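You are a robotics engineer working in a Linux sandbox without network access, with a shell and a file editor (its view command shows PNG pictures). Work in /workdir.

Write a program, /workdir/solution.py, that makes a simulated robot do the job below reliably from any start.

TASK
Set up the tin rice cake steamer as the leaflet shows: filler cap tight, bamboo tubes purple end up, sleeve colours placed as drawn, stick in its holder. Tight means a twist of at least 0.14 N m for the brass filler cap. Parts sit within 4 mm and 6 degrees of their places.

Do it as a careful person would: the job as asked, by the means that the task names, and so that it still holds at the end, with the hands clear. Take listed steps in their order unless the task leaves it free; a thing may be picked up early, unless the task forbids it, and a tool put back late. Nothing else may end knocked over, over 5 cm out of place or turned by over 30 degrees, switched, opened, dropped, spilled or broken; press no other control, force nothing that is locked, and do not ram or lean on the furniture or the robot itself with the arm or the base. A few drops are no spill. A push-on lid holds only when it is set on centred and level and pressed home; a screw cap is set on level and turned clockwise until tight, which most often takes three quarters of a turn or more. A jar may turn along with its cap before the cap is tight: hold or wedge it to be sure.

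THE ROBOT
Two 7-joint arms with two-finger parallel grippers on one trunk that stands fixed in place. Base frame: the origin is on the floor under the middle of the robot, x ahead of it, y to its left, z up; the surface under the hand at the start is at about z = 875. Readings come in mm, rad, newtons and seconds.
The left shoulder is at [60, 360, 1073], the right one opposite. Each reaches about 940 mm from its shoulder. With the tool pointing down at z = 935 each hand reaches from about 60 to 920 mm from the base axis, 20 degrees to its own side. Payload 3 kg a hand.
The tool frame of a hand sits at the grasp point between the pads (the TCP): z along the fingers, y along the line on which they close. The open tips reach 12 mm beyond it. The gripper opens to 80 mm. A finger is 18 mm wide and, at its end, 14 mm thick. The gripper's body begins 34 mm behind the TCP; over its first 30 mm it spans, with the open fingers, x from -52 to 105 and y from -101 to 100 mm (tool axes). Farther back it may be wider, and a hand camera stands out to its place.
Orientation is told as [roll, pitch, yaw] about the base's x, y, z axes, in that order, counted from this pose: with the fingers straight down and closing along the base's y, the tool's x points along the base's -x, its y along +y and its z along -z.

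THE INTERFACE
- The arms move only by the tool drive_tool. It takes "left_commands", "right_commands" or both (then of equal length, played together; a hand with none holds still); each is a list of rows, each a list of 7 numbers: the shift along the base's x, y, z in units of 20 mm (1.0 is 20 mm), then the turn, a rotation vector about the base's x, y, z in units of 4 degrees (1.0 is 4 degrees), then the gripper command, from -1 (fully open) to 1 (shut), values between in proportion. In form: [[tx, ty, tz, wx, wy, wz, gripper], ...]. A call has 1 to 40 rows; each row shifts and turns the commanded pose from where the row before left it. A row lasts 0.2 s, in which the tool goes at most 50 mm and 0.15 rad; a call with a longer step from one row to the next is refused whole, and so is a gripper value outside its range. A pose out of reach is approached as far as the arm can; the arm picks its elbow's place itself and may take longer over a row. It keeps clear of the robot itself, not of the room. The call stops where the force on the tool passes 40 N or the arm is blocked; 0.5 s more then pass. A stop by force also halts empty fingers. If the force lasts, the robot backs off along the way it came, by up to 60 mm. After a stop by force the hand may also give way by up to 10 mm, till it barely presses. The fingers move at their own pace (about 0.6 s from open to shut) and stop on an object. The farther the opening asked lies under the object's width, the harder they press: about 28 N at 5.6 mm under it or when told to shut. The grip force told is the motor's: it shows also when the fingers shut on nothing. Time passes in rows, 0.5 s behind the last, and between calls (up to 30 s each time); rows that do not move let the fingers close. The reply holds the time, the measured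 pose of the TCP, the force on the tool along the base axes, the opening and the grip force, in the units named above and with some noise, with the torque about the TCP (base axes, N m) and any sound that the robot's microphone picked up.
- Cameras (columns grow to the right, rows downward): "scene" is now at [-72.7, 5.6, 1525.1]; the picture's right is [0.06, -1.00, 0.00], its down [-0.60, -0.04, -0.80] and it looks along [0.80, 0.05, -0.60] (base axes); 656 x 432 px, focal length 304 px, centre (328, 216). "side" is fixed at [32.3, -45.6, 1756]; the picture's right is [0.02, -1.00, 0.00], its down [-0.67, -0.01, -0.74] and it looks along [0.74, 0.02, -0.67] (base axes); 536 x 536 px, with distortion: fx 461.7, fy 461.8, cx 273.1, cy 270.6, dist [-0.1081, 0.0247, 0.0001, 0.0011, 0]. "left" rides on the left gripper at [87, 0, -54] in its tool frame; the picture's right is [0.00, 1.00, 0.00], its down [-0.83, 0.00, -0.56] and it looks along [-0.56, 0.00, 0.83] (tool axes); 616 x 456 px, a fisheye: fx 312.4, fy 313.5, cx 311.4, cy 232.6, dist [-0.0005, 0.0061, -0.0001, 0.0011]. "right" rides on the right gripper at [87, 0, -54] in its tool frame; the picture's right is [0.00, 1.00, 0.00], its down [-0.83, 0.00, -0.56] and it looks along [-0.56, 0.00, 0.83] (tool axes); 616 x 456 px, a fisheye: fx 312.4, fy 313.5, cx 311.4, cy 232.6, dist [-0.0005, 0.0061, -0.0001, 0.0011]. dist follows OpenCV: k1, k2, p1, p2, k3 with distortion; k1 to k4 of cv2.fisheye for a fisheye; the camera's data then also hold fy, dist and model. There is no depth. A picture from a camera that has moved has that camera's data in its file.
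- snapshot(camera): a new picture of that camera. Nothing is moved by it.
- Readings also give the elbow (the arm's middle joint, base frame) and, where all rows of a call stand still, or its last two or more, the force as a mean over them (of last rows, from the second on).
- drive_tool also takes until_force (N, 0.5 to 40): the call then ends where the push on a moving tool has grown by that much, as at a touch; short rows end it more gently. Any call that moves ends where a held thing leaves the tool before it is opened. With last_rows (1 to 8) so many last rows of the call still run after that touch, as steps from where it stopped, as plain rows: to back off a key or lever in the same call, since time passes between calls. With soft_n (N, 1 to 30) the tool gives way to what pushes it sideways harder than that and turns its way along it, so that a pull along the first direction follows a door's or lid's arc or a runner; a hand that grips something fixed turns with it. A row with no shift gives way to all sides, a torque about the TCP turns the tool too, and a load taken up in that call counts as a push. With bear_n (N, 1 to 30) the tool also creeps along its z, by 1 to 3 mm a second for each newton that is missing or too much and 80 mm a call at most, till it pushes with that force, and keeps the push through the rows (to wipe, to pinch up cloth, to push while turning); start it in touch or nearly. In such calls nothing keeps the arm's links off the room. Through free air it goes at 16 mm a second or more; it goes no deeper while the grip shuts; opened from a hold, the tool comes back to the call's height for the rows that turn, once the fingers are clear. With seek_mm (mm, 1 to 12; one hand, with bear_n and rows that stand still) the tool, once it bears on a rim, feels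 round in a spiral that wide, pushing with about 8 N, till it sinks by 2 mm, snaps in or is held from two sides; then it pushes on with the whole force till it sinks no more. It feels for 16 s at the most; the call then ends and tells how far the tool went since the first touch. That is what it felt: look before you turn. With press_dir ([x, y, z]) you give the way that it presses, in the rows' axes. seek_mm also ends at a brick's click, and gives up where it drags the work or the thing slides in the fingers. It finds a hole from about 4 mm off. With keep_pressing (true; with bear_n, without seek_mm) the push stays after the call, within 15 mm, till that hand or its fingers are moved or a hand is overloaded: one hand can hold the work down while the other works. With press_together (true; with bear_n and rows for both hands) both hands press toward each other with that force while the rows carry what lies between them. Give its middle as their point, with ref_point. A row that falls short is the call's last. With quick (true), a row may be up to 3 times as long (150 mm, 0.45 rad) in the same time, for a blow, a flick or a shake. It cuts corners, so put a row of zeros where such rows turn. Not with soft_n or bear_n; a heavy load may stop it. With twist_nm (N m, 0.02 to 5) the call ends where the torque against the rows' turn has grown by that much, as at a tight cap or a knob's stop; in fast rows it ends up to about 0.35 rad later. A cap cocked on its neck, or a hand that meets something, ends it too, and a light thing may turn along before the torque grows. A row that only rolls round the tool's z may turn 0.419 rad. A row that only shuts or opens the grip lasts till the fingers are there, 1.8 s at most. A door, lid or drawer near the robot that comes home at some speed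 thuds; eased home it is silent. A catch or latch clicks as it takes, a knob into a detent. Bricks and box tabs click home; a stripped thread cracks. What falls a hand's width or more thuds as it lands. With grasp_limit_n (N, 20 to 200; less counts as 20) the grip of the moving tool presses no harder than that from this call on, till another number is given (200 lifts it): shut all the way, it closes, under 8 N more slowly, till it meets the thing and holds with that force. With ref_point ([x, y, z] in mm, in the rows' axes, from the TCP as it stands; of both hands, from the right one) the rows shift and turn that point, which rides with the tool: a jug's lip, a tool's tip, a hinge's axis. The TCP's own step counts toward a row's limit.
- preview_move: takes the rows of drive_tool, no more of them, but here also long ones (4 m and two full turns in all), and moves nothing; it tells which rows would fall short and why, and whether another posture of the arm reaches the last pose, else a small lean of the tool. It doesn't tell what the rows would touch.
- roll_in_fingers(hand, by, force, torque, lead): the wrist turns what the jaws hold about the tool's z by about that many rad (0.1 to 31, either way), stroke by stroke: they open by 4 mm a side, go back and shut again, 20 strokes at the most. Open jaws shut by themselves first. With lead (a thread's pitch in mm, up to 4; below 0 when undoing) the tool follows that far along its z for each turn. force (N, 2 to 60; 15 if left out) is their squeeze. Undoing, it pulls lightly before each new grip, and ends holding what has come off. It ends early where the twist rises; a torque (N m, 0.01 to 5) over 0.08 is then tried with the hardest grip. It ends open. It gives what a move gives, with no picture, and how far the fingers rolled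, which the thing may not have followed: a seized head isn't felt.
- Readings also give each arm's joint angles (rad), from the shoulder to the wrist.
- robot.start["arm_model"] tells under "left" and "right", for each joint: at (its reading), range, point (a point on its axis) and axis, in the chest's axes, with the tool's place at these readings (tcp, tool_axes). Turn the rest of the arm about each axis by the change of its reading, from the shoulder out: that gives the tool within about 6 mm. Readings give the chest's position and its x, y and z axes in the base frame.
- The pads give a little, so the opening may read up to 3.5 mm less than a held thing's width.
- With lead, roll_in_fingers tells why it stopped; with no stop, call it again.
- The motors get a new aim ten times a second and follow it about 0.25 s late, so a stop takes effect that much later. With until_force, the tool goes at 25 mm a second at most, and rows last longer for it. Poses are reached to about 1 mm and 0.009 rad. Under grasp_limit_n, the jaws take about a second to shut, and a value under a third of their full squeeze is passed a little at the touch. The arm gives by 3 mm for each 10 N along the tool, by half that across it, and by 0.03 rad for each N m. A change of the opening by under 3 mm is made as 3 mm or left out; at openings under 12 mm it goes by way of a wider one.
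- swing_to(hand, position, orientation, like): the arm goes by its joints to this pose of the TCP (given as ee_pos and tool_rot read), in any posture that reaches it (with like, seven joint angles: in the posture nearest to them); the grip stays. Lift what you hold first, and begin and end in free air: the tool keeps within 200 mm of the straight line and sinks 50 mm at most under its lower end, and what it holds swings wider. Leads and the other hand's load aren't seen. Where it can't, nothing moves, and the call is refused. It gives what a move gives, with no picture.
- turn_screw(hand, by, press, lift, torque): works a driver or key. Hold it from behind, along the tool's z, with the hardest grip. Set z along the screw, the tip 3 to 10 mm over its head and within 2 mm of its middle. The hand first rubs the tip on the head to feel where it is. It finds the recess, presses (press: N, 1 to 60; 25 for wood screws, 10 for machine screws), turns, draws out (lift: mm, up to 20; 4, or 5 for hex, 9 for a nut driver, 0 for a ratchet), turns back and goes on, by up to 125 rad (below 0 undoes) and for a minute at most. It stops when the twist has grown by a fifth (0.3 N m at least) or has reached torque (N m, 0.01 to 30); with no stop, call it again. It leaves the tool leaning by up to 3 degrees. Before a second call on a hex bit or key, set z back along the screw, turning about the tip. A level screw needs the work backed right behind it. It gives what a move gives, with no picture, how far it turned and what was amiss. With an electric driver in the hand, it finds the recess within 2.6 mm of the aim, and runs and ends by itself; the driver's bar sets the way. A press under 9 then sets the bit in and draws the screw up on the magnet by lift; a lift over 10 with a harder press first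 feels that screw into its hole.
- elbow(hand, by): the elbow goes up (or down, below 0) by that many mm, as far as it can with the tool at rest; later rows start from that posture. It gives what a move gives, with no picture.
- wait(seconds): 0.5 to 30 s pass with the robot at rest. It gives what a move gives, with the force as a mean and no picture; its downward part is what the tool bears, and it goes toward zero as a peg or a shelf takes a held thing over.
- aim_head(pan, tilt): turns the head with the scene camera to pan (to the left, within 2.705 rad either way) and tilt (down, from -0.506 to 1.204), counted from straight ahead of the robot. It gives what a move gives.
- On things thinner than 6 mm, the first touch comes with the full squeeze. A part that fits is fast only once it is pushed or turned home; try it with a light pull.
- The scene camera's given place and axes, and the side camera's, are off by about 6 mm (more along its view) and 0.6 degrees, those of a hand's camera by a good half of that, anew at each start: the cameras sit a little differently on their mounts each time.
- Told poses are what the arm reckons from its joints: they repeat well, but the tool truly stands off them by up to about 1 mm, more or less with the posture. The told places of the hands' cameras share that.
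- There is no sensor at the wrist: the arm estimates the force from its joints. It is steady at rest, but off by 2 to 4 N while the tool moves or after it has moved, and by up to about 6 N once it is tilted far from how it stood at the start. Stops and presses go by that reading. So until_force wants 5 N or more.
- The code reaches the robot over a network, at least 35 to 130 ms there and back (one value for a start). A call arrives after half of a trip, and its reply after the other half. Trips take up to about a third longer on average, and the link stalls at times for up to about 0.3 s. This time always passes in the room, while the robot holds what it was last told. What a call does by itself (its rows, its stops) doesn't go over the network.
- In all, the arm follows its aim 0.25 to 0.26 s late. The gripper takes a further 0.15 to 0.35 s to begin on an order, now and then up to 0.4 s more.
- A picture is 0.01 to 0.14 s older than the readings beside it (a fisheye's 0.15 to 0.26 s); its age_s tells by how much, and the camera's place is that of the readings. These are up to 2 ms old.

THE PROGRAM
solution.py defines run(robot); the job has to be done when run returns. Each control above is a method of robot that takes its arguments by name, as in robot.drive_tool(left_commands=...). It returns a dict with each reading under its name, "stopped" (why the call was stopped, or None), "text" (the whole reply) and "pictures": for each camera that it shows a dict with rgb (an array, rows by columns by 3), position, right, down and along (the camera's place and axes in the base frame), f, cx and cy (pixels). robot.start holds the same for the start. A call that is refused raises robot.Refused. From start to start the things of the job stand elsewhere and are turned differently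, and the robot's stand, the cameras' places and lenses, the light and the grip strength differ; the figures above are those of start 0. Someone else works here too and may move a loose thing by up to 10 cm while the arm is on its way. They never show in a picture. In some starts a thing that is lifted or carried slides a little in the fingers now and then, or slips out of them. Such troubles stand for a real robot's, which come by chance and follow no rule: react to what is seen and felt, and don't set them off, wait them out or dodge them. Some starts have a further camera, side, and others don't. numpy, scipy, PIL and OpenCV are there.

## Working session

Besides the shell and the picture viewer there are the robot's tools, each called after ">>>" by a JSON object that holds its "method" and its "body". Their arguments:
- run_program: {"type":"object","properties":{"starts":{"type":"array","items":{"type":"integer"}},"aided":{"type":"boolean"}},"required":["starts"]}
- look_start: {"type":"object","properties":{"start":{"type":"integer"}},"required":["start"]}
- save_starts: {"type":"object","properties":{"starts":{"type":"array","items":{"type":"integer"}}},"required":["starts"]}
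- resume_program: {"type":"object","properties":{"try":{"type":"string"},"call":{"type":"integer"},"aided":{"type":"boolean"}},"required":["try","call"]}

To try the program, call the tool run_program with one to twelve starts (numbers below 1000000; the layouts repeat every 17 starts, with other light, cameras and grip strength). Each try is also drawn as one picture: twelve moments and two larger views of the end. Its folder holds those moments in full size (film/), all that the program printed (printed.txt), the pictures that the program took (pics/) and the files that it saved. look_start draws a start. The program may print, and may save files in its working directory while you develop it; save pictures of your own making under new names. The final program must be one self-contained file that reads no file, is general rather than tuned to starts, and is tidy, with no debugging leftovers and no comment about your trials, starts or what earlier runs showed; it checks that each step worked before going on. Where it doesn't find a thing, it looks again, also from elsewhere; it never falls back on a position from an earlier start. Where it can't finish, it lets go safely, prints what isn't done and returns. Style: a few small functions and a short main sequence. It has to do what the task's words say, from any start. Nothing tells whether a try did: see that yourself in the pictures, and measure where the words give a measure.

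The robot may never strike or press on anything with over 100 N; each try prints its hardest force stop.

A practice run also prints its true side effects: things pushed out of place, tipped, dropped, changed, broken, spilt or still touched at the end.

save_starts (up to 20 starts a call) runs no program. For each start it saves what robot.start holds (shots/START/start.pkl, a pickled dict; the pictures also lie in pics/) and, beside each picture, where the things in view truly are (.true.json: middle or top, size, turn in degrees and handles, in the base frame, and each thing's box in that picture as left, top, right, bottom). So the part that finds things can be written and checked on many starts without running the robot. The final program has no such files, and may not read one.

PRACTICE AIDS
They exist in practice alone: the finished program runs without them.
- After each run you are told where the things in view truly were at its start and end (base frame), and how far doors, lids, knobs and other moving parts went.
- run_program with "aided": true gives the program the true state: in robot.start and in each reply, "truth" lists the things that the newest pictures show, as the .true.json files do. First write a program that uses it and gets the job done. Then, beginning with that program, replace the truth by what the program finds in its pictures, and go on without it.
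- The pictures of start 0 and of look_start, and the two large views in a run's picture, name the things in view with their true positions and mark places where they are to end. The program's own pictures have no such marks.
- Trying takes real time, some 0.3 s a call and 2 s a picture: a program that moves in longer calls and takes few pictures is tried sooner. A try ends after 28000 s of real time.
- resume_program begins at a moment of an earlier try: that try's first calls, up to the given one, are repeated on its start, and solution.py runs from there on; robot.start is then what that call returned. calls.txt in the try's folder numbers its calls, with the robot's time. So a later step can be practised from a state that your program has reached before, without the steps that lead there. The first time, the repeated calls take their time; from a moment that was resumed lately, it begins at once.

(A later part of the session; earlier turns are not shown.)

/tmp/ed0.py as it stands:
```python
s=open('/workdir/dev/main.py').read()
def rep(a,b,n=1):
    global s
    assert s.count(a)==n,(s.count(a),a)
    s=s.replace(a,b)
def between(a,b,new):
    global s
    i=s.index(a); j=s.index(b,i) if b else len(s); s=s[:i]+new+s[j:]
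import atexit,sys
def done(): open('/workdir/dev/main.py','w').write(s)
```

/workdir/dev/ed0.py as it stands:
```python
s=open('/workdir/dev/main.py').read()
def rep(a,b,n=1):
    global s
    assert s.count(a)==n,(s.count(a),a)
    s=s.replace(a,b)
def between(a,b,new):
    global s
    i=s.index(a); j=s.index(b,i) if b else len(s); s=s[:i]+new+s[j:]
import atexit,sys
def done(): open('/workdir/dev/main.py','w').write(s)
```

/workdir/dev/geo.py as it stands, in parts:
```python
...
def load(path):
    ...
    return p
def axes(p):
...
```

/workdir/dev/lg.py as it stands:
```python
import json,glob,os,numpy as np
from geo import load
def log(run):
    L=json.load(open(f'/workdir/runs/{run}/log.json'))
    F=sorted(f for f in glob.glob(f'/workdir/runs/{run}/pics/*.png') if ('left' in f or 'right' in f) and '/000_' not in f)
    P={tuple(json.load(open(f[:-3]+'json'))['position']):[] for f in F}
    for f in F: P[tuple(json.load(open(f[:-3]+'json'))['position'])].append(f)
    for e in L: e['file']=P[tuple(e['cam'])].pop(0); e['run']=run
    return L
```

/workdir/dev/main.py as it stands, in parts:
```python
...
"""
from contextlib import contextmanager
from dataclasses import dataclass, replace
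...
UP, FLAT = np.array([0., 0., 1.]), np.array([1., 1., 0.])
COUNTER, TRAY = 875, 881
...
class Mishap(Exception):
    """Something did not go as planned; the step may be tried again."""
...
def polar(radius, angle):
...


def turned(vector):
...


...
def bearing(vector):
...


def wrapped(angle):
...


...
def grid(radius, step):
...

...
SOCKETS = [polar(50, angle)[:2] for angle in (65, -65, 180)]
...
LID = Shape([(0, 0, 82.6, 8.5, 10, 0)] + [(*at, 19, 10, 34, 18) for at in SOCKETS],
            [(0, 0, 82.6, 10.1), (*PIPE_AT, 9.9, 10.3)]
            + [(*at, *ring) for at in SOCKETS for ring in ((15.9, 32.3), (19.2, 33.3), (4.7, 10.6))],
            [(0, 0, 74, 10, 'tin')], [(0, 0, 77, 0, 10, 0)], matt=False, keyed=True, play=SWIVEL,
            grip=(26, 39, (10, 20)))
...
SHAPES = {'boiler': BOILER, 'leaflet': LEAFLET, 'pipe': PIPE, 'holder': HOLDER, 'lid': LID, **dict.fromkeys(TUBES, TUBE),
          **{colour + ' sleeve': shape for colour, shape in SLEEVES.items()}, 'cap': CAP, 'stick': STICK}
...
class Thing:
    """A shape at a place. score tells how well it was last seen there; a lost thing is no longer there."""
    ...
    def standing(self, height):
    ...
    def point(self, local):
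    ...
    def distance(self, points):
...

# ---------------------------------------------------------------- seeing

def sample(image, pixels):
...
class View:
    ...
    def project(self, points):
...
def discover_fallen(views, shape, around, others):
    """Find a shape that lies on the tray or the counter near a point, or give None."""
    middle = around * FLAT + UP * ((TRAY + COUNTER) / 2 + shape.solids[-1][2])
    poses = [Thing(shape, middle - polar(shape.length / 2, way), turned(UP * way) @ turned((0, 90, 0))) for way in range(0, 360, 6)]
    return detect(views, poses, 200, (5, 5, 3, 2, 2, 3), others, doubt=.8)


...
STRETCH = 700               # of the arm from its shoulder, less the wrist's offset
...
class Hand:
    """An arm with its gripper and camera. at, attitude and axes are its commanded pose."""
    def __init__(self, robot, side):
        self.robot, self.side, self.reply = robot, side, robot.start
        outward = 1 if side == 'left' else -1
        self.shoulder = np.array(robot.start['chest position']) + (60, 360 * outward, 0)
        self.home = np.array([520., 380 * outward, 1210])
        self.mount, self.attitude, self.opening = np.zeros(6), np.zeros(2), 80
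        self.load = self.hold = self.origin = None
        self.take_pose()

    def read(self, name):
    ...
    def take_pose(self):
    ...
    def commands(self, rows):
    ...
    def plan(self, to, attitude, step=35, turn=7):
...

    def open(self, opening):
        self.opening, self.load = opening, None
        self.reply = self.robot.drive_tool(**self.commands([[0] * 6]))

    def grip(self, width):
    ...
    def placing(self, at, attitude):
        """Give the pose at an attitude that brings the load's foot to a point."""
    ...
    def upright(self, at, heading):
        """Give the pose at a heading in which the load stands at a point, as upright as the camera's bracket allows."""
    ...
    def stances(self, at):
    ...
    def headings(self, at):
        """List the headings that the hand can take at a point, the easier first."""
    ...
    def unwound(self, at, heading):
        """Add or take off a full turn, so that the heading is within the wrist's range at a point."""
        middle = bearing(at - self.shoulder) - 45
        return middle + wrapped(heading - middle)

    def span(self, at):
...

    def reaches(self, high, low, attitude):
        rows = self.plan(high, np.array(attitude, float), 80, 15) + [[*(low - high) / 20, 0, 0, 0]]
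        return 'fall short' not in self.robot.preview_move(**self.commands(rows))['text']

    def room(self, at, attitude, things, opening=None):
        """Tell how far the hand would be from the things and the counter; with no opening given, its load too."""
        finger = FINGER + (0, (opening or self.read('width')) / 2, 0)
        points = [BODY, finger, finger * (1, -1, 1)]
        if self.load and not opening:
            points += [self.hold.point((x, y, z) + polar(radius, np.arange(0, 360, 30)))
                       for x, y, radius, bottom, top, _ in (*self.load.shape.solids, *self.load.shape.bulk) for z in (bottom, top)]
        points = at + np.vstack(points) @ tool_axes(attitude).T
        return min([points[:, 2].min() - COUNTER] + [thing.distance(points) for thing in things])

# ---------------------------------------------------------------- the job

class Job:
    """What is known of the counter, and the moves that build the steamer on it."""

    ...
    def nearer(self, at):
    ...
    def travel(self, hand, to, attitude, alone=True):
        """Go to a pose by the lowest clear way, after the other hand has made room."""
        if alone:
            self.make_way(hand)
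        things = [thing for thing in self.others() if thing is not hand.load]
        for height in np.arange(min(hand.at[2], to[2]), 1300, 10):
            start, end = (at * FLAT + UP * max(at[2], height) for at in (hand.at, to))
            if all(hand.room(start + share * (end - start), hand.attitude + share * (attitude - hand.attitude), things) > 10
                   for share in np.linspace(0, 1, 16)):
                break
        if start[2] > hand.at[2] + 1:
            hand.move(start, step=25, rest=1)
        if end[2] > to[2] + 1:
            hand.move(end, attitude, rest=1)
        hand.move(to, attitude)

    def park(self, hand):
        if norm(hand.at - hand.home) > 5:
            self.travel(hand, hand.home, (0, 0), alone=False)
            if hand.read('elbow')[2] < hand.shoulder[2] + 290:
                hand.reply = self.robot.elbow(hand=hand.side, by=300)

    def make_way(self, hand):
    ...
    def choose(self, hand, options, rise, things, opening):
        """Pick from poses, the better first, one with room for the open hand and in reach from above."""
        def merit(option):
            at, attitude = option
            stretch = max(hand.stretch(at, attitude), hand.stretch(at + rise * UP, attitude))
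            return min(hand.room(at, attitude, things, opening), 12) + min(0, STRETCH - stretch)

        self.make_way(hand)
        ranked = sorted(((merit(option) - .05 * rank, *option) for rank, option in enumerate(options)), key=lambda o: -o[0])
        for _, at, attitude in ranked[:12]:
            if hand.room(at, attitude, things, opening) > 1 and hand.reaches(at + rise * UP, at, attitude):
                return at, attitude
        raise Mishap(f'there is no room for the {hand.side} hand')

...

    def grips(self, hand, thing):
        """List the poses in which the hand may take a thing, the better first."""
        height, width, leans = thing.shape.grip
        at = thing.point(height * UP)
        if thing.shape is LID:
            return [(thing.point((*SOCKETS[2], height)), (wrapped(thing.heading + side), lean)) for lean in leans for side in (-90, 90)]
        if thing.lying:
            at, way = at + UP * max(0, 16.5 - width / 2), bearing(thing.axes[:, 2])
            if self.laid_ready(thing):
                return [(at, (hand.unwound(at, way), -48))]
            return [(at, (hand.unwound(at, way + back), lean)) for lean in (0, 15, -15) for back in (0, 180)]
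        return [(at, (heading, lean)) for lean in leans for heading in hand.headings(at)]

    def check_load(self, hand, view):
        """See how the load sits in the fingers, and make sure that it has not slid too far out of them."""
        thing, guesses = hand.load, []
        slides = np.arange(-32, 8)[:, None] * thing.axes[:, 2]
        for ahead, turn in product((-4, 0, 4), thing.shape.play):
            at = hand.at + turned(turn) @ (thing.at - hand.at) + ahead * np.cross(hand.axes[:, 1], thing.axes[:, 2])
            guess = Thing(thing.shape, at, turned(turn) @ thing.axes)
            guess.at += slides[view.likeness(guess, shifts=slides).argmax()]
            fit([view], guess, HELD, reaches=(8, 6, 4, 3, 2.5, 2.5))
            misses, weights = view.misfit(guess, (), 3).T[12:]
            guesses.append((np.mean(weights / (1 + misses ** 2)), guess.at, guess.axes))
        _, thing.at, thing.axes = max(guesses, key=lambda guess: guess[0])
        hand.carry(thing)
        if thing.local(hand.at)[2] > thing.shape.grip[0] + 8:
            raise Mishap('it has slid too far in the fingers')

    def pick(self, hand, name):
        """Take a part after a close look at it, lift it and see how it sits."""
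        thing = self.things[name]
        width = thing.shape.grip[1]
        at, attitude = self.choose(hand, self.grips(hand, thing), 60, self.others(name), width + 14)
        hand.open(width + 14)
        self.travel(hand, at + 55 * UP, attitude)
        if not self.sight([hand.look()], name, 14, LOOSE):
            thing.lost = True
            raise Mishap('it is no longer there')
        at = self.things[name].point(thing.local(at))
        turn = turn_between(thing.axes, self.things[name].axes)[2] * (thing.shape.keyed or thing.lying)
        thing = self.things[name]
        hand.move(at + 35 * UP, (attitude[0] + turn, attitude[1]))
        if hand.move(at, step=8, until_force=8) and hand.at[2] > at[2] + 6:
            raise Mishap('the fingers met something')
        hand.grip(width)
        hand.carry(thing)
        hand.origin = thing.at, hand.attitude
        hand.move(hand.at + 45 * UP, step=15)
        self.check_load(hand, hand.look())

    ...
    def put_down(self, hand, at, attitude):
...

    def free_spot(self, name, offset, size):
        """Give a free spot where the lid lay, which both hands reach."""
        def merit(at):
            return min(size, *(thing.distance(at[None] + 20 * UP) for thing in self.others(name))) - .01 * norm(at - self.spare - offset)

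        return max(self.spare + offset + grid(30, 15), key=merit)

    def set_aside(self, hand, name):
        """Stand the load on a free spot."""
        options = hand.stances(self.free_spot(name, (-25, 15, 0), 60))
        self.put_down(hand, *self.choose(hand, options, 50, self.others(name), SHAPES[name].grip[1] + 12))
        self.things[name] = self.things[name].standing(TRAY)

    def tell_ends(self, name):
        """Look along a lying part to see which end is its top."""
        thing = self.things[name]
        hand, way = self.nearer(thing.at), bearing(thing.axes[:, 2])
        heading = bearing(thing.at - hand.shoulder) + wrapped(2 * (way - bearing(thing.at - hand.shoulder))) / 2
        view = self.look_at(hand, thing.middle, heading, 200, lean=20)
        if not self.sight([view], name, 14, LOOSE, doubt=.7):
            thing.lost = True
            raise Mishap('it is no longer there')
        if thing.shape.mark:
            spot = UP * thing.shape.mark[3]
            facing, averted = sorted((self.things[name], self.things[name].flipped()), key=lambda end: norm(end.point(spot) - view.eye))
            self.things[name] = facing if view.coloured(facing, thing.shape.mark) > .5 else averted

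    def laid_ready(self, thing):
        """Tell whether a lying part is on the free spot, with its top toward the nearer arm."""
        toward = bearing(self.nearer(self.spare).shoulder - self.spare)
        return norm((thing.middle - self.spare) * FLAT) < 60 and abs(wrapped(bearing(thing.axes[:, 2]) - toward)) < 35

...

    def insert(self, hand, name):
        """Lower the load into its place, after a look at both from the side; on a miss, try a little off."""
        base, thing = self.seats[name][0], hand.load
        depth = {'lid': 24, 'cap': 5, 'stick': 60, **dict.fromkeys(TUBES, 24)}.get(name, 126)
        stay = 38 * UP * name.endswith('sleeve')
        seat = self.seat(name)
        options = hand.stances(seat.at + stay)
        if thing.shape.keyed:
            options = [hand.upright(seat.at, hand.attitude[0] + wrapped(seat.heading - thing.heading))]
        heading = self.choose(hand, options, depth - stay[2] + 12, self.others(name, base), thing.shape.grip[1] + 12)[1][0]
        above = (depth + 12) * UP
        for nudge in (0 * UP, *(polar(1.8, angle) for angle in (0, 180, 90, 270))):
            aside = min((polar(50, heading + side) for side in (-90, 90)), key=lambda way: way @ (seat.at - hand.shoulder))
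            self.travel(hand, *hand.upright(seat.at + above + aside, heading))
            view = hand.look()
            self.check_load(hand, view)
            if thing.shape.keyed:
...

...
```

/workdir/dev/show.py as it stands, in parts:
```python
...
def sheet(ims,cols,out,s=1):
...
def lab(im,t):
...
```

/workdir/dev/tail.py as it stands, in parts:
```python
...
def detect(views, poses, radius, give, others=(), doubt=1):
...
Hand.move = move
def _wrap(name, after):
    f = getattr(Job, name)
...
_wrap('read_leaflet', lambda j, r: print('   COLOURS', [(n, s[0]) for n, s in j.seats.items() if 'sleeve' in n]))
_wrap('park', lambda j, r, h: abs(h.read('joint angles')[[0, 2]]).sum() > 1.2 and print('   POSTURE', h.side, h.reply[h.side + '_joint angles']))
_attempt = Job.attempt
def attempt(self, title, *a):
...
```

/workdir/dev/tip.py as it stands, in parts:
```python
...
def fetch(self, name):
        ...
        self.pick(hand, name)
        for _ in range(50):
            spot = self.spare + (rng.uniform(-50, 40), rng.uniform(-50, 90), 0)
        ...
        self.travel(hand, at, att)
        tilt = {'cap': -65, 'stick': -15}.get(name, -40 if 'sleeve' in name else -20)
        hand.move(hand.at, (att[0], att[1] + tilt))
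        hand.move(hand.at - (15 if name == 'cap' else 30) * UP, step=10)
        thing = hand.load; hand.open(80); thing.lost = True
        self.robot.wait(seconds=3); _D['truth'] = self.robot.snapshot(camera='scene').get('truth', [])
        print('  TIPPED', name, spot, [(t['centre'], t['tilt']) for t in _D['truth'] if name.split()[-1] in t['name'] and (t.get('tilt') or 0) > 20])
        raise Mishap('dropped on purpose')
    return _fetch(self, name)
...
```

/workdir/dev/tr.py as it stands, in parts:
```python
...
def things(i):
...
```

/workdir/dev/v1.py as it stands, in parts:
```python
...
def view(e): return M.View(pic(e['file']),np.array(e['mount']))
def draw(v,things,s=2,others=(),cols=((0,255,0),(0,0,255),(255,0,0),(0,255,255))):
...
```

```bash
cd /workdir
cat > /tmp/ed.py <<'E'
exec(open('/workdir/dev/ed0.py').read())
rep('''# ---------------------------------------------------------------- seeing
''','''def laid(shape, floor, way):
    """Give a shape that lies with its middle over a point of the floor and its top toward a bearing."""
    return Thing(shape, floor + UP * shape.solids[-1][2] - polar(shape.length / 2, way), turned(UP * way) @ turned((0, 90, 0)))


# ---------------------------------------------------------------- seeing
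''')
between("    middle = around * FLAT + UP * ((TRAY","    return detect(views, poses, 200","""    poses = [laid(shape, around * FLAT + UP * (TRAY + COUNTER) / 2, way) for way in range(0, 360, 6)]
""")
rep("""        outward = 1 if side == 'left' else -1
        self.shoulder = np.array(robot.start['chest position']) + (60, 360 * outward, 0)
        self.home = np.array([520., 380 * outward, 1210])
""","""        self.outward = 1 if side == 'left' else -1
        self.shoulder = np.array(robot.start['chest position']) + (60, 360 * self.outward, 0)
        self.home, self.posture = np.array([520., 380 * self.outward, 1210]), self.read('joint angles')
""")
rep("middle = bearing(at - self.shoulder) - 45","middle = bearing(at - self.shoulder) - 45 * self.outward")
rep("""            if hand.read('elbow')[2] < hand.shoulder[2] + 290:
                hand.reply = self.robot.elbow(hand=hand.side, by=300)
""","""            hand.relax()
""")
rep('''    def open(self''','''    def relax(self):
        """Bring the shoulder back to its usual posture, if it has drifted far from that."""
        if abs(self.read('joint angles') - self.posture)[[0, 2]].sum() > 1.2:
            with suppress(self.robot.Refused):
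                self.reply = self.robot.swing_to(hand=self.side, position=self.at.tolist(), like=self.posture.tolist(),
                                                 orientation=self.read('tool_rot').tolist())
                self.take_pose()

    def open(self''')
rep("import contextmanager","import contextmanager, suppress")
rep('''

# ---------------------------------------------------------------- the job
''','''
    def merit(self, at, attitude, rise, things, opening):
        """Rate a pose by the room for the open hand, less what the arm lacks to reach it and to rise from it."""
        stretch = max(self.stretch(at, attitude), self.stretch(at + rise * UP, attitude))
        return min(self.room(at, attitude, things, opening), 12) + min(0, STRETCH - stretch)


# ---------------------------------------------------------------- the job
''')
between('''        def merit(option):''','''        for _, at, attitude in ranked''','''        self.make_way(hand)
        ranked = sorted(((hand.merit(*option, rise, things, opening) - .05 * rank, *option) for rank, option in enumerate(options)),
                        key=lambda option: -option[0])
''')
between('''    def grips(self''','''    def check_load(''','''    def grips(self, hand, thing, aslant=False):
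        """List the poses in which the hand may take a thing, the better first. Taken aslant, it can be tipped upright."""
        height, width, leans = thing.shape.grip
        at = thing.point(height * UP)
        if thing.shape is LID:
            return [(thing.point((*SOCKETS[2], height)), (wrapped(thing.heading + side), lean)) for lean in leans for side in (-90, 90)]
        if thing.lying:
            at, way = at + UP * max(0, 16.5 - width / 2), bearing(thing.axes[:, 2])
            attitudes = [(way, -48)] if aslant else [(way + back, lean) for lean in (0, 15, -15, -30, -45) for back in (0, 180)]
            return [(at, (hand.unwound(at, heading), lean)) for heading, lean in attitudes]
        return [(at, (heading, lean)) for lean in leans for heading in hand.headings(at)]

''')
rep("def pick(self, hand, name):","def pick(self, hand, name, aslant=False):")
rep("self.grips(hand, thing), 60,","self.grips(hand, thing, aslant), 60,")
between('''    def free_spot(self''','''    def tell_ends(''','''    def set_aside(self, hand, name):
        """Stand the load on a free spot where the lid lay, which both hands reach."""
        others, best = self.others(name), self.spare + (-25, 15, 0)
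        spot = max(best + grid(30, 15), key=lambda at: min(60, *(thing.distance(at[None]) for thing in others)) - .01 * norm(at - best))
        self.put_down(hand, *self.choose(hand, hand.stances(spot), 50, others, SHAPES[name].grip[1] + 12))
        self.things[name] = self.things[name].standing(TRAY)

''')
between('''    def laid_ready(self''','''    def insert(self''','''    def rate_aslant(self, hand, name, thing):
        return hand.merit(*self.grips(hand, thing, aslant=True)[0], 60, self.others(name), thing.shape.grip[1] + 14)

    def lay_aside(self, name):
        """Carry a lying part to where the lid lay, and lay it so that there is room to take it aslant."""
        hand, options = self.nearer(self.things[name].at), []
        self.pick(hand, name)
        for offset, way in product(grid(30, 15) * (.5, 1, 0), range(0, 360, 15)):
            thing = laid(SHAPES[name], self.spare + offset, way)
            heading = hand.unwound(thing.at, hand.attitude[0] + way - bearing(hand.load.axes[:, 2]))
            pose = hand.placing(thing.at, (heading, hand.attitude[1]))
            merit = min(self.rate_aslant(self.nearer(self.spare), name, thing), hand.room(*pose, self.others(name)))
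            options.append((merit - .01 * norm(offset) - .002 * norm(thing.point(50 * UP) - self.nearer(self.spare).shoulder), pose))
        options = [pose for _, pose in sorted(options, key=lambda option: -option[0])]
        self.put_down(hand, *self.choose(hand, options, 50, self.others(name), SHAPES[name].grip[1] + 12))

    def take_fallen(self, name):
        """Take a fallen part so that it can be tipped upright, and give the hand that holds it."""
        hand = self.nearer(self.spare)
        for _ in range(3):
            self.tell_ends(name)
            thing = self.things[name]
            if norm(thing.middle - self.spare) < 70 and self.rate_aslant(hand, name, thing) > 2:
                self.pick(hand, name, aslant=True)
                return hand
            self.lay_aside(name)
        raise Mishap('there is no room to stand it up')

    def fetch(self, name):
        """Bring a part into the hand that is to put it in, and give that hand."""
        hand, thing = self.right if name == 'stick' else self.left, self.things[name]
        if thing.lying and name == 'stick':
            return self.take_fallen(name)
        if thing.lying:
            self.set_aside(self.take_fallen(name), name)
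        elif name not in ('lid', 'stick') and hand.span(thing.at) > max(hand.span(self.spare) + 10, self.right.span(thing.at)):
            self.pick(self.right, name)
            self.set_aside(self.right, name)
        self.pick(hand, name)
        return hand

''')
done()
s=open('/workdir/dev/tail.py').read()
rep("def _wrap(","""def reaches(self, high, low, attitude):
    rows = self.plan(high, np.array(attitude, float), 80, 15) + [[*(low - high) / 20, 0, 0, 0]]
    text = self.robot.preview_move(**self.commands(rows))['text']
    if 'fall short' in text: print('   PREVIEW', self.side, low, np.array(attitude), text[text.index('('):][:110])
    return 'fall short' not in text
Hand.reaches = reaches
_relax = Hand.relax
def relax(self):
    j = self.reply[self.side + '_joint angles']; _relax(self)
    if abs(j - self.posture)[[0, 2]].sum() > 1.2: print('   POSTURE', self.side, j[:3], self.reply[self.side + '_joint angles'][:3], self.at, self.attitude)
Hand.relax = relax
def _wrap(""")
between("_wrap('park'","_attempt =","")
open('/workdir/dev/tail.py','w').write(s)
s=open('/workdir/dev/tip.py').read()
between("        for _ in range(50)","        at, att","""        tilt = {'cap': -65, 'stick': -15}.get(name, -40 if 'sleeve' in name else -20)
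        for _ in range(500):
            spot = self.spare + (rng.uniform(-50, 40), rng.uniform(-50, 70), 0)
            heading = bearing(spot - hand.shoulder) + rng.uniform(-110, 110)
            at, att = hand.upright(spot + 40 * UP, heading)
            if all(hand.merit(at - 30 * UP, (att[0], att[1] + t), 120, self.others(name), 80) > 5 for t in (0, tilt / 2, tilt)): break
""")
rep("""        tilt = {'cap': -65, 'stick': -15}.get(name, -40 if 'sleeve' in name else -20)
        hand.move""","        hand.move")
open('/workdir/dev/tip.py','w').write(s)
E
python3 /tmp/ed.py && dev/buildtip 1
```

```text
936 dev/main.py
```

>>> {"method": "run_program", "body": {"starts": [7,0,3,12], "aided": true}}

```text
start 7: the program ran to its end; ended at 1391 s after 607 calls; force stops 0; side effects: none; picture: runs/031_start7/film.png
truly, at the start (base frame, mm): tin steamer boiler middle [686.0, 253.0, 935.0], turned -96.0 degrees; tin nozzle lid middle [683.0, -9.0, 898.0], turned -57.0 degrees; bamboo tube middle [733.0, -161.0, 956.0], turned -92.0 degrees; cloth grip sleeve middle [629.0, -194.0, 916.0], turned -92.0 degrees; bamboo tube middle [732.0, -217.0, 956.0], turned -92.0 degrees; cloth grip sleeve middle [627.0, -258.0, 916.0], turned -92.0 degrees; bamboo tube middle [730.0, -273.0, 956.0], turned -92.0 degrees; cloth grip sleeve middle [631.0, -130.0, 916.0], turned -92.0 degrees; push stick middle [727.0, -319.0, 969.0], turned -92.0 degrees; brass filler cap middle [629.0, -312.0, 897.0], turned -92.0 degrees; steamer parts tray middle [679.0, -126.0, 892.0], turned -92.0 degrees
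truly, at the end (base frame, mm): tin steamer boiler middle [688.0, 250.0, 935.0], turned -98.0 degrees; tin nozzle lid middle [686.0, 250.0, 990.0], turned -97.0 degrees; bamboo tube middle [713.0, 293.0, 1058.0], turned 19.0 degrees; cloth grip sleeve middle [629.0, -194.0, 916.0], turned -92.0 degrees; bamboo tube middle [702.0, 202.0, 1058.0], turned 15.0 degrees; cloth grip sleeve middle [627.0, -258.0, 916.0], turned -92.0 degrees; bamboo tube middle [703.0, 35.0, 899.0], turned -21.0 degrees; cloth grip sleeve middle [631.0, -130.0, 916.0], turned -92.0 degrees; push stick middle [728.0, -319.0, 968.0], turned -92.0 degrees; brass filler cap middle [742.0, 243.0, 1000.0], turned 170.0 degrees; steamer leaflet middle [676.0, 608.0, 1008.0], turned -87.0 degrees; steamer parts tray middle [679.0, -126.0, 892.0], turned -92.0 degrees
truly, parts that move: bowl cabinet left drawer slides from 0 (shut) to 328 (open) mm: 0 at the start, 0 to 0 on the way, 0 at the end; bowl cabinet right drawer slides from 0 (shut) to 328 (open) mm: 0 at the start, 0 to 0 on the way, 0 at the end; ice crusher lid turns from 0 (shut) to 110 (open) degrees: -0 at the start, -0 to -0 on the way, -0 at the end
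['put in the front tube: it is no longer there', 'put in the front tube: it is no longer there', 'put in the front tube: it is no longer there', 'put in the front tube: it is no longer there', 'put in the front tube: it is no longer there', 'Not done: put in the front tube, and all that follows it.'] POSTURE right [-0.934, -0.461, 0.724] [-0.037, -0.326, -0.003] [ 518.7 -379.3 1208. ] [0.1 0.5]

start 0: the program ran to its end; ended at 967 s after 441 calls; force stops 0; side effects: none; picture: runs/031_start0/film.png
truly, at the start (base frame, mm): tin steamer boiler middle [735.0, 253.0, 935.0], turned -95.0 degrees; tin nozzle lid middle [743.0, -6.0, 898.0], turned -53.0 degrees; bamboo tube middle [803.0, -155.0, 956.0], turned -88.0 degrees; cloth grip sleeve middle [701.0, -194.0, 916.0], turned -88.0 degrees; bamboo tube middle [805.0, -211.0, 956.0], turned -88.0 degrees; cloth grip sleeve middle [703.0, -258.0, 916.0], turned -88.0 degrees; bamboo tube middle [807.0, -267.0, 956.0], turned -88.0 degrees; cloth grip sleeve middle [699.0, -130.0, 916.0], turned -88.0 degrees; push stick middle [807.0, -313.0, 969.0], turned -88.0 degrees; brass filler cap middle [708.0, -312.0, 897.0], turned -88.0 degrees; steamer parts tray middle [747.0, -124.0, 892.0], turned -88.0 degrees; ice block middle [911.0, 188.0, 896.0], turned -180.0 degrees
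truly, at the end (base frame, mm): tin steamer boiler middle [735.0, 253.0, 935.0], turned -95.0 degrees; tin nozzle lid middle [735.0, 252.0, 990.0], turned -95.0 degrees; bamboo tube middle [803.0, -155.0, 956.0], turned -88.0 degrees; cloth grip sleeve middle [701.0, -194.0, 916.0], turned -88.0 degrees; bamboo tube middle [805.0, -211.0, 956.0], turned -88.0 degrees; cloth grip sleeve middle [703.0, -258.0, 916.0], turned -88.0 degrees; bamboo tube middle [807.0, -267.0, 956.0], turned -88.0 degrees; cloth grip sleeve middle [699.0, -130.0, 916.0], turned -88.0 degrees; push stick middle [808.0, -313.0, 968.0], turned -88.0 degrees; brass filler cap middle [750.0, -7.0, 897.0], turned 47.0 degrees; steamer leaflet middle [733.0, 616.0, 1008.0], turned -90.0 degrees
truly, parts that move: bowl cabinet left drawer slides from 0 (shut) to 328 (open) mm: 0 at the start, 0 to 0 on the way, 0 at the end; bowl cabinet right drawer slides from 0 (shut) to 328 (open) mm: 0 at the start, 0 to 0 on the way, 0 at the end
['put on the cap: there is no room for the left hand', 'put on the cap: there is no room for the left hand', 'put on the cap: there is no room for the left hand', 'put on the cap: it is no longer there', 'put on the cap: it is no longer there', 'Not done: put on the cap, and all that follows it.'] SHORT left travel [ 519.2  381.  1211.1] to [ 520.  380. 1210.] [-0.1 -0.1] F [-0.2 -0.1 -0.4] w 57.

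start 3: the program ran to its end; ended at 1789 s after 843 calls; force stops 0; side effects: none; picture: runs/031_start3/film.png
truly, at the start (base frame, mm): tin steamer boiler middle [738.0, 192.0, 935.0], turned -85.0 degrees; tin nozzle lid middle [740.0, -62.0, 898.0], turned -55.0 degrees; bamboo tube middle [795.0, -213.0, 956.0], turned -90.0 degrees; cloth grip sleeve middle [692.0, -249.0, 916.0], turned -90.0 degrees; bamboo tube middle [795.0, -269.0, 956.0], turned -90.0 degrees; cloth grip sleeve middle [692.0, -313.0, 916.0], turned -90.0 degrees; bamboo tube middle [795.0, -325.0, 956.0], turned -90.0 degrees; cloth grip sleeve middle [692.0, -185.0, 916.0], turned -90.0 degrees; push stick middle [793.0, -372.0, 969.0], turned -90.0 degrees; brass filler cap middle [695.0, -367.0, 897.0], turned -90.0 degrees; steamer parts tray middle [740.0, -180.0, 892.0], turned -90.0 degrees; drinking glass middle [910.0, -235.0, 918.0], turned 180.0 degrees
truly, at the end (base frame, mm): tin steamer boiler middle [739.0, 190.0, 935.0], turned -87.0 degrees; tin nozzle lid middle [738.0, 189.0, 990.0], turned -87.0 degrees; bamboo tube middle [757.0, 235.0, 1058.0], turned 5.0 degrees; cloth grip sleeve middle [692.0, -249.0, 916.0], turned -90.0 degrees; bamboo tube middle [761.0, 145.0, 1058.0], turned 24.0 degrees; cloth grip sleeve middle [761.0, 145.0, 1042.0], turned -124.0 degrees; bamboo tube middle [688.0, 187.0, 1058.0], turned 8.0 degrees; cloth grip sleeve middle [757.0, 234.0, 1042.0], turned 22.0 degrees; push stick middle [795.0, -371.0, 968.0], turned -90.0 degrees; brass filler cap middle [793.0, 193.0, 1000.0], turned 168.0 degrees; steamer leaflet middle [744.0, 567.0, 1008.0], turned -92.0 degrees; steamer parts tray middle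 [740.0, -180.0, 892.0], turned -90.0 degrees
truly, parts that move: bowl cabinet left drawer slides from 0 (shut) to 328 (open) mm: 0 at the start, 0 to 0 on the way, 0 at the end; baking cabinet right drawer slides from 0 (shut) to 328 (open) mm: 0 at the start, 0 to 0 on the way, 0 at the end; ice crusher lid turns from 0 (shut) to 110 (open) degrees: -0 at the start, -0 to -0 on the way, -0 at the end; bowl cabinet right drawer slides from 0 (shut) to 328 (open) mm: 0 at the start, 0 to 0 on the way, 0 at the end
['put in the blue sleeve: the left hand cannot look there', 'put in the blue sleeve: the left hand cannot look there', 'put in the blue sleeve: the left hand cannot look there', 'put in the blue sleeve: the left hand cannot look there', 'put in the blue sleeve: the left hand cannot look there', 'Not done: put in the blue sleeve, and all that follows it.'] Not done: put in the blue sleeve, and all that follows it.

start 12: the program ran to its end; ended at 2478 s after 1139 calls; force stops 0; side effects: none; picture: runs/031_start12/film.png
truly, at the start (base frame, mm): tin steamer boiler middle [665.0, 245.0, 935.0], turned -90.0 degrees; tin nozzle lid middle [690.0, -12.0, 898.0], turned -55.0 degrees; bamboo tube middle [745.0, -163.0, 956.0], turned -90.0 degrees; cloth grip sleeve middle [642.0, -199.0, 916.0], turned -90.0 degrees; bamboo tube middle [745.0, -219.0, 956.0], turned -90.0 degrees; cloth grip sleeve middle [642.0, -263.0, 916.0], turned -90.0 degrees; bamboo tube middle [745.0, -275.0, 956.0], turned -90.0 degrees; cloth grip sleeve middle [642.0, -135.0, 916.0], turned -90.0 degrees; push stick middle [743.0, -321.0, 969.0], turned -90.0 degrees; brass filler cap middle [645.0, -317.0, 897.0], turned -90.0 degrees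; ice block middle [861.0, 188.0, 896.0], turned -180.0 degrees; ice block middle [885.0, 140.0, 896.0], turned -180.0 degrees; steamer parts tray middle [690.0, -130.0, 892.0], turned -90.0 degrees; ice tub middle [885.0, 165.0, 890.0], turned -180.0 degrees; ice block middle [909.0, 188.0, 896.0], turned -180.0 degrees; melamine bowl middle [885.0, 325.0, 903.0], turned -180.0 degrees
truly, at the end (base frame, mm): tin steamer boiler middle [664.0, 242.0, 935.0], turned -93.0 degrees; tin nozzle lid middle [663.0, 242.0, 990.0], turned -92.0 degrees; bamboo tube middle [686.0, 287.0, 1058.0], turned 7.0 degrees; cloth grip sleeve middle [613.0, 244.0, 1042.0], turned 96.0 degrees; bamboo tube middle [683.0, 197.0, 1058.0], turned 25.0 degrees; cloth grip sleeve middle [683.0, 197.0, 1042.0], turned -69.0 degrees; bamboo tube middle [613.0, 245.0, 1058.0], turned 135.0 degrees; cloth grip sleeve middle [685.0, 287.0, 1042.0], turned -47.0 degrees; push stick middle [665.0, 53.0, 889.0], turned -33.0 degrees; brass filler cap middle [719.0, 239.0, 1000.0], turned -177.0 degrees; steamer leaflet middle [695.0, 628.0, 1008.0], turned -90.0 degrees; steamer parts tray middle [689.0, -132.0, 892.0], turned -90.0 degrees
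truly, parts that move: bowl cabinet left drawer slides from 0 (shut) to 328 (open) mm: 0 at the start, 0 to 0 on the way, 0 at the end; bowl cabinet right drawer slides from 0 (shut) to 328 (open) mm: 0 at the start, 0 to 0 on the way, 0 at the end; ice crusher lid turns from 0 (shut) to 110 (open) degrees: -0 at the start, -0 to -0 on the way, -0 at the end
['put in the stick: there is no room for the right hand', 'put in the stick: it is no longer there', 'put in the stick: it is no longer there', 'put in the stick: it is no longer there', 'put in the stick: it is no longer there', 'Not done: put in the stick, and all that follows it.'] Not done: put in the stick, and all that follows it.
```

```bash
cd /workdir; cat > dev/ex <<'E'
#!/bin/sh
# dev/ex run_start pattern nlines
sed -n "/$2/,\$p" /workdir/runs/$1/out.txt | grep -v "by refresh\|by inspect\|POSTURE\|SHORT .* travel\|  MISHAP" | head -${3:-30} | cut -c1-${4:-170}
E
chmod +x dev/ex; dev/ex 031_start7 "TIPPED cap" 42; echo; dev/ex 031_start7 "TIPPED front" 16; echo ======; dev/ex 031_start0 TIPPED 22
```

```text
  TIPPED cap [643.7   2.5 881. ] [([643.0, 7.0, 897.0], 91)]
put on the cap: dropped on purpose
   SEE cap #30 right r300 0.42 by search [ 644.1 -137.9  880.8] d tilt 0.0 ERR [   1.1 -144.9   -0.2] tt 91 1.4s
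   SEE cap #30 right r200 0.42 by search [652.2  -8.2 894.9] d tilt 90.2 ERR [ 1.2 -1.4 -2.2] tt 91 30.6s
put on the cap: there is no room for the right hand
   SEE cap #35 right r300 0.36 LOW by search [ 647.1 -127.6  881. ] d tilt 0.0 ERR [   4.1 -134.6   -0. ] tt 91 1.4s
   SEE cap #35 right r200 0.38 by search [637.9  21.2 894.6] d tilt 89.6 ERR [ 2.7  0.3 -2.3] tt 91 30.9s
   SEE cap #37 left r14 0.52 by tell_ends [634.3  20.  896. ] d[-3.6 -1.2  1.4] tilt 89.5 ERR [-0.7 -0.8 -0.9] tt 91 0.0s
   CHOOSE left [647.8  -3.4 897.2] [-60.2   0. ] room 10.2 stretch 610
   SEE cap #38 left r14 0.47 by pick [633.9  20.5 896.6] d[-0.4  0.5  0.6] tilt 89.4 ERR [-1.2 -0.4 -0.2] tt 91 0.0s
   LOAD cap #39 left 0.69 tcp in thing [ 0.1  2.  29.8] tilt 88.8 w 31.0 ERR [-1.1  0.2  0.6] tt 92
   CHOOSE left [668.2  -6.6 897.5] [-193.9    0. ] room 10.5 stretch 627
   STOP left put_down [668.7  -7.2 897.5] to [668.2  -6.6 879.5] [-193.6   -0.3] F [-1.8 -1.2 -1.6] w 31.0 stopped in row 13 (left hand): the force on t 
   SEE cap #40 right r14 0.54 by tell_ends [696.8 -16.2 897. ] d[-1.3 -3.3 -0.1] tilt 89.2 ERR [ 0.4 -0.9  0.2] tt 91 0.0s
   CHOOSE right [692.  -14.9 898. ] [-15.8   0. ] room 9.9 stretch 639
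   SEE cap #41 right r14 0.66 by pick [665.4  -7.  897.7] d[-0.6  0.5  0.2] tilt 90.7 ERR [-0.3 -0.6  0.5] tt 91 0.0s
   LOAD cap #42 right 0.73 tcp in thing [ 0.4 -2.1 27.6] tilt 90.2 w 30.6 ERR [-0.3 -1.  -0. ] tt 91
   CHOOSE right [670.5  -6.8 898.2] [164.6   0. ] room 11.2 stretch 623
   STOP right put_down [670.2  -7.2 898.5] to [670.5  -6.8 880.2] [164.5   0.1] F [-0.5 -0.4  0.6] w 30.6 stopped in row 13 (right hand): the force on  
   SEE cap #43 right r14 0.55 by tell_ends [696.  -15.4 897.5] d[-1.2 -2.5  0.4] tilt 90.0 ERR [ 1.5 -1.5  0.5] tt 91 0.0s
   CHOOSE right [669.8  -8.8 898.5] [165.8 -48. ] room 8.8 stretch 524
   SEE cap #44 right r14 0.49 by pick [697.8 -10.  897.6] d[1.8 5.4 0.1] tilt 90.0 ERR [3.3 3.8 0.6] tt 91 0.0s
   SHORT right pick [673.1  -3.2 942.8] to [671.6  -3.6 943.6] [166.6 -48.2] F [-2.7 -0.7 -1. ] w 31.3  [0.492, 0.499, 0.11, 1.841, -1.391, 0.632, -1.21]
   LOAD cap #45 right 0.60 tcp in thing [ 1.   1.1 25.6] tilt 90.2 w 31.3 ERR [ 2.3 -1.3 -0.2] tt 92
   CHOOSE right [662.    9.  906.1] [31.6 27.5] room 12.8 stretch 533
   STOP right put_down [660.8   9.2 909.2] to [662.    9.  888.1] [31.6 27.6] F [-1.2 -0.9  0.4] w 31.0 stopped in row 13 (right hand): the force on  
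   CHOOSE left [655.8   7.1 908. ] [-30.6  12. ] room 14.4 stretch 569
   SEE cap #46 left r14 0.71 by pick [652.1   4.5 880.7] d[-3.7 -2.6 -0.3] tilt 0.1 ERR [-0.9  0.5 -0.3] tt 0 0.0s
   LOAD cap #47 left 0.71 tcp in thing [ 1.1 -0.3 26.7] tilt 0.7 w 30.6 ERR [-1.8  1.2  0. ] tt 0
   CHOOSE left [ 739.6  245.8 1016.7] [-99.4  12. ] room 13.1 stretch 624
   LOAD cap #48 left 0.60 tcp in thing [-0.1  1.1 27. ] tilt 0.7 w 30.6 ERR [-1.   1.1  0.7] tt 0
   SEE pipe #48 left r8 0.88 by insert [740.5 247.6 995. ] d[0.7 0.7 0. ] tilt 0.0  0.0s
   STOP left insert [ 742.3  247.5 1016.6] to [ 741.9  247.4 1008. ] [-99.2  11.6] F [-0.2  0.9 -0.6] w 30.6 stopped in row 8 (left hand): the force on th 
   SEE cap #49 left r10 0.72 by in_place [740.5 246.5 989.6] d[ 0.5 -0.  -0.4] tilt 0.2 ERR [-1.6  0.4 -0.4] tt 0 0.0s
STEP tighten the cap 464.9 cpu 116
   SEE holder #51 right r8 0.60 by hold_boiler [617.3 185.  959. ] d[1.2 0.4 0. ] tilt 0.0  0.0s
   SEE lid #52 left r8 0.68 by tighten [686.3 250.9 973.2] d[ 1.1 -1.1  0.2] tilt 0.0 ERR [-0.7 -0.1  0.2] tt 0 dyaw 0.0 0.1s
   SHORT left tighten [ 739.9  243.9 1046.5] to [ 741.   245.2 1046.2] [54.8 11.9] F [-0.9 -0.3 -1.8] w 38.5  [-0.199, 0.457, 0.499, 1.581, -0.456, 1.115, 1.4]
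   STOP left tighten [ 741.7  245.2 1015.5] to [ 741.   245.2 1015.5] [-50.8  12.2] F [ 2.3  1.1 -2.1] w 30.2 stopped in row 17 (left hand): the torque gre 
   TORQUE 0.52 [-64.8  12.2]
   SHORT left twist [ 742.   243.7 1015.9] to [ 741.   245.2 1016.2] [42.2 12.1] F [ 2.8 -2.3 -4.3] w 30.2  [-0.175, 0.459, 0.445, 1.658, -0.44, 0.981, 1.187]
   SHORT left twist [ 741.1  245.1 1016.1] to [ 742.   243.7 1015.9] [41.3 11.8] F [-0.4 -0.4 -3.5] w 38.2  [-0.178, 0.459, 0.449, 1.656, -0.436, 0.988, 1.168]

  TIPPED front tube [688.7   0.2 881. ] [([703.0, 35.0, 899.0], 88)]
put in the front tube: dropped on purpose
   SEE tube #77 right r300 0.05 LOW by search [ 598.8 -120.1  881. ] d tilt 0.3 ERR [-103.8 -155.2   57. ] tt 88 2.3s
   SEE tube #77 right r200 0.64 by search [672.  -34.9 894.3] d tilt 86.3 ERR [ 1.2 -2.3  0.1] tt 88 56.1s
   SEE tube #79 right r14 0.69 by tell_ends [670.6 -34.6 894.5] d[-1.3  0.3  0.1] tilt 86.4 ERR [ 0.1 -2.2  0.2] tt 88 0.0s
   CHOOSE right [727.8  84.1 904.2] [244.3 -45. ] room 14.4 stretch 608
   SEE tube #80 right r14 0.13 LOW by pick [670.6 -33.1 894.9] d[0.  1.5 0.4] tilt 86.6 ERR [ 0.3 -0.8  0.4] tt 88 0.0s
put in the front tube: it is no longer there
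   SEE tube #84 right r300 0.05 LOW by search [ 599.9 -118.5  880.8] d tilt 0.2 ERR [-102.8 -153.5   56.8] tt 88 3.3s
   SEE tube #84 right r200 0.63 by search [672.5 -35.1 895. ] d tilt 86.6 ERR [ 1.2 -2.3  0.5] tt 88 52.4s
   SEE tube #86 right r14 0.69 by tell_ends [670.3 -34.5 895. ] d[-2.2  0.6 -0.1] tilt 86.6 ERR [-0.2 -2.1  0.4] tt 88 0.0s
   CHOOSE right [727.5  84.2 904.3] [244.3 -45. ] room 14.4 stretch 608
   SEE tube #87 right r14 0.10 LOW by pick [670.6 -33.2 895.5] d[0.4 1.3 0.5] tilt 86.8 ERR [ 0.3 -0.8  0.7] tt 88 0.1s
put in the front tube: it is no longer there
   SEE tube #91 right r300 0.05 LOW by search [ 599.4 -118.3  881. ] d tilt 0.4 ERR [-103.1 -153.3   57. ] tt 88 2.8s
   SEE tube #91 right r200 0.63 by search [672.6 -35.1 894.6] d tilt 86.5 ERR [ 1.3 -2.3  0.2] tt 88 60.8s
======
  TIPPED cap [695.6  27.  881. ] [([699.0, 25.0, 897.0], 91)]
put on the cap: dropped on purpose
   SEE cap #28 right r300 0.37 LOW by search [ 708.4 -145.7  880.9] d tilt 0.0 ERR [   9.4 -170.7   -0.1] tt 91 1.4s
   SEE cap #28 right r200 0.56 by search [ 699.4 -159.1  894.1] d tilt 89.7 ERR [  11.9 -173.    -2.8] tt 91 30.3s
   SEE cap #30 right r14 -0.01 LOW by tell_ends [ 685.8 -162.2  894. ] d[-13.6  -3.   -0.1] tilt 89.7 ERR [  -1.7 -176.1   -2.9] tt 91 0.0s
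put on the cap: it is no longer there
   SEE cap #34 right r300 0.33 LOW by search [689.4  20.8 880.9] d tilt 0.0 ERR [-9.6 -4.2 -0.1] tt 91 1.3s
   SEE cap #34 right r200 0.52 by search [695.6  42.  895.3] d tilt 89.9 ERR [ 1.8  1.8 -1.7] tt 91 30.7s
   SEE cap #36 left r14 0.67 by tell_ends [693.8  37.7 895.9] d[-1.8 -4.2  0.6] tilt 89.9 ERR [ 0.2 -2.3 -1.1] tt 91 0.0s
   CHOOSE left [702.9  12.3 897. ] [-70.3   0. ] room 10.0 stretch 649
   SEE cap #37 left r14 0.60 by pick [693.5  38.3 896.5] d[-0.3  0.5  0.5] tilt 90.0 ERR [-0.2 -1.8 -0.5] tt 91 0.0s
   LOAD cap #38 left 0.64 tcp in thing [-0.4 -0.9 28.4] tilt 90.6 w 30.6 ERR [0.5 0.2 2. ] tt 92
   CHOOSE left [741.8   1.2 896.2] [-225.    0.] room 9.2 stretch 687
   STOP left put_down [741.1   1.2 898.4] to [741.8   1.2 878.2] [-224.9   -0.3] F [ 0.1 -0.7  0. ] w 30.6 stopped in row 13 (left hand): the force on t 
   SEE cap #39 right r14 0.51 by tell_ends [760.9 -18.1 899.2] d[-0.9  0.1 -0.1] tilt 91.0 ERR [0.4 1.  1.9] tt 91 0.0s
   CHOOSE left [757.3 -14.6 900.1] [-223.9  -30. ] room 10.2 stretch 616
   SEE cap #40 left r14 0.55 by pick [738.2   2.1 898. ] d[ 0.4 -2.  -0.7] tilt 89.0 ERR [ 0.6 -1.1  1.3] tt 91 0.0s
   SHORT left pick [757.6 -17.9 898. ] to [757.4 -16.9 899.4] [-224.7  -29.9] F [-0.5 -3.1  3.1] w 45.6  [-0.136, 0.993, 0.773, 1.485, -0.846, 0.468, -3.016]
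   LOAD cap #41 left 0.57 tcp in thing [ 1.9 -0.7 29.9] tilt 89.1 w 31.2 ERR [-0.8 -0.6 -0.1] tt 91
   PREVIEW left [719.4  12.8 899.3] [ 45.4 -29.9] (row 9: the arm is stretched; short by 1.0 mm and 0.122 rad; another posture of the arm reaches the last pose)
   PREVIEW left [737.   -5.7 899.3] [ 90.4 -29.9] (row 9: the arm is stretched; short by 1.0 mm and 0.244 rad; another posture of the arm reaches the last pose)
   PREVIEW left [729.9  -4.3 899.3] [ 60.4 -29.9] (row 9: the arm is stretched; short by 1.0 mm and 0.209 rad; another posture of the arm reaches the last pose)
```

```bash
cd /workdir; cat > dev/v2.py <<'E'
# v2.py run:look:name:nextlook ... -> crops around the thing (pose as logged at nextlook), to /tmp/v.png
import sys
from v1 import *
from main import *
ims=[]; C={}
for a in sys.argv[2:]:
    run,i,name,*k=a.split(':'); i=int(i); L=C.setdefault(run,None) or log(run); C[run]=L
    e=L[i-1]; v=view(e); t=thing(L[min(i-1+int(k[0] if k else 1),len(L)-1)],name); R=int(sys.argv[1])
    if R:
        s=int(round(200/R)); im=draw(v,[t] if not k or k[-1]!='n' else [],s); c=(v.project(t.middle)*s).astype(int)+R*s
        im=cv2.copyMakeBorder(im,*[R*s]*4,cv2.BORDER_CONSTANT)[c[1]-R*s:c[1]+R*s,c[0]-R*s:c[0]+R*s]
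        im=cv2.resize(im,(400,400))
    else: im=cv2.resize(draw(v,[t]),None,fx=.6,fy=.6,interpolation=cv2.INTER_AREA)
    ims.append(lab(im[::-1,::-1],a))
sheet(ims,4 if R else 2,'/tmp/v.png',1)
E
dev/py dev/v2.py 50 031_start7:37:cap:1:n 031_start7:40:cap:1:n 031_start7:43:cap:1:n 031_start0:36:cap:1:n 031_start0:39:cap:1:n 031_start7:44:cap 031_start7:45:cap 031_start7:38:cap; cp /tmp/v.png /tmp/v1.png; dev/py dev/v2.py 0 "031_start7:79:front tube" "031_start7:80:front tube:0"; dev/ex 031_start3 "STEP put in the yellow" 14; dev/ex 031_start3 "TIPPED blue" 8;  dev/ex 031_start12 "TIPPED stick" 22
```

```text
STEP put in the yellow sleeve 1067.0 cpu 207
   CHOOSE right [ 690.3 -184.1  946.9] [-44.4  20. ] room 12.3 stretch 547
   SEE sleeve #101 right r14 0.71 by pick [ 692.5 -184.2  881.5] d[ 2.5 -0.3 -1.4] tilt 0.2 ERR [0.6 0.7 0.5] tt 0 0.1s
   LOAD sleeve #102 right 0.65 tcp in thing [ 0.  -0.8 64.2] tilt 0.5 w 39.4 ERR [0.4 1.3 0.3] tt 1
  TIPPED yellow sleeve [733.4 -40.9 881. ] [([737.0, -49.0, 902.0], 90)]
put in the yellow sleeve: dropped on purpose
   SEE sleeve #106 left r300 0.14 LOW by search [ 694.3 -315.9  881.3] d tilt 0.1 ERR [ 2.3 -3.   0.3] tt 0 2.3s
   SEE sleeve #106 left r200 0.48 by search [753.7 -83.6 901. ] d tilt 92.6 ERR [ 3.2 -2.4 -2.6] tt 90 54.0s
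   SEE sleeve #108 right r14 0.72 by tell_ends [752.9 -81.5 902.7] d[-0.8  2.2  1.7] tilt 91.8 ERR [ 1.6 -0.6 -0.4] tt 90 0.1s
   CHOOSE right [726.6 -23.2 900.7] [114.3   0. ] room 13.7 stretch 666
   SEE sleeve #109 right r14 0.65 by pick [752.9 -81.3 903.5] d[-0.1  0.2  0.8] tilt 90.9 ERR [ 1.4 -0.4  1. ] tt 90 0.0s
   LOAD sleeve #110 right 0.69 tcp in thing [ 0.3 -1.6 63.8] tilt 90.4 w 39.2 ERR [1.4 0.2 1.3] tt 90
   CHOOSE right [716.2 -78.7 901.5] [210.8   0. ] room 14.5 stretch 632
   STOP right put_down [716.9 -78.4 901.6] to [716.2 -78.7 883.5] [210.9   0.1] F [-1.3  0.6  0.6] w 39.2 stopped in row 13 (right hand): the force on  
  TIPPED stick [651.8  21.7 881. ] [([665.0, 53.0, 889.0], 87)]
put in the stick: dropped on purpose
   SEE stick #182 right r300 0.04 LOW by search [ 635.5 -186.9  880.9] d tilt 0.1 ERR [ -29.7 -239.9   79.4] tt 87 2.0s
   SEE stick #182 right r200 0.47 by search [ 722.1 -306.7  884.7] d tilt 89.8 ERR [  59.6 -272.2   -4. ] tt 87 52.5s
   SEE stick #184 right r14 0.03 LOW by tell_ends [ 724.2 -319.3  885. ] d[  2.1 -12.6   0.3] tilt 89.6 ERR [  61.7 -284.8   -3.5] tt 87 0.2s
put in the stick: it is no longer there
   SEE stick #188 right r300 0.23 LOW by search [ 683.6 -347.8  881. ] d tilt 0.4 ERR [  18.9 -400.2   79.5] tt 87 2.0s
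   SEE stick #188 right r200 0.56 by search [ 724.2 -176.1  885.3] d tilt 90.7 ERR [  59.4 -316.6   -4.7] tt 87 50.9s
   SEE stick #190 right r14 0.23 by tell_ends [ 728.1 -176.4  885.4] d[ 4.  -0.2  0. ] tilt 90.6 ERR [  63.6 -316.9   -4.6] tt 87 0.4s
put in the stick: there is no room for the right hand
   SEE stick #194 right r14 0.25 by tell_ends [ 742.1 -175.9  885.4] d[14.   0.4  0. ] tilt 87.6 ERR [  77.7 -316.4    0. ] tt 87 0.2s
put in the stick: there is no room for the right hand
   SEE stick #198 right r300 0.08 LOW by search [593.6 -93.5 880.6] d tilt 0.4 ERR [ -70.8 -146.4   79.1] tt 87 1.9s
   SEE stick #198 right r200 0.63 by search [ 723.3 -131.7  885.6] d tilt 90.3 ERR [  59.8 -272.2   -3.8] tt 87 51.5s
   SEE stick #200 right r14 0.12 LOW by tell_ends [ 722.8 -143.4  885.6] d[ -0.6 -11.8   0. ] tilt 93.2 ERR [  60.3 -283.8   -8.3] tt 87 0.3s
put in the stick: it is no longer there
   SEE stick #204 right r300 0.12 LOW by search [643.  -12.8 880.7] d tilt 0.1 ERR [-22.  -65.9  79.2] tt 87 1.9s
   SEE stick #204 right r200 0.62 by search [ 722.6 -131.5  885.7] d tilt 89.6 ERR [  59.4 -272.    -2.7] tt 87 49.5s
   SEE stick #206 right r14 0.10 LOW by tell_ends [ 723.  -144.1  885.8] d[  0.4 -12.6   0.1] tilt 89.6 ERR [  60.7 -284.6   -2.6] tt 87 0.2s
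put in the stick: it is no longer there
   SHORT right clear_hands [ 725.8 -253.4 1063.2] to [ 725.1 -252.6 1064.4] [91.3 19.8] F [-0.2 -0.8 -2.4] w 79.6  [-0.22, 0.405, 0.353, 1.592, 0.229, 1.15, -1.581]
   SEE stick #210 right r300 0.15 LOW by search [642.  -13.5 881.2] d tilt 0.2 ERR [-23.2 -66.3  79.7] tt 87 2.0s
```

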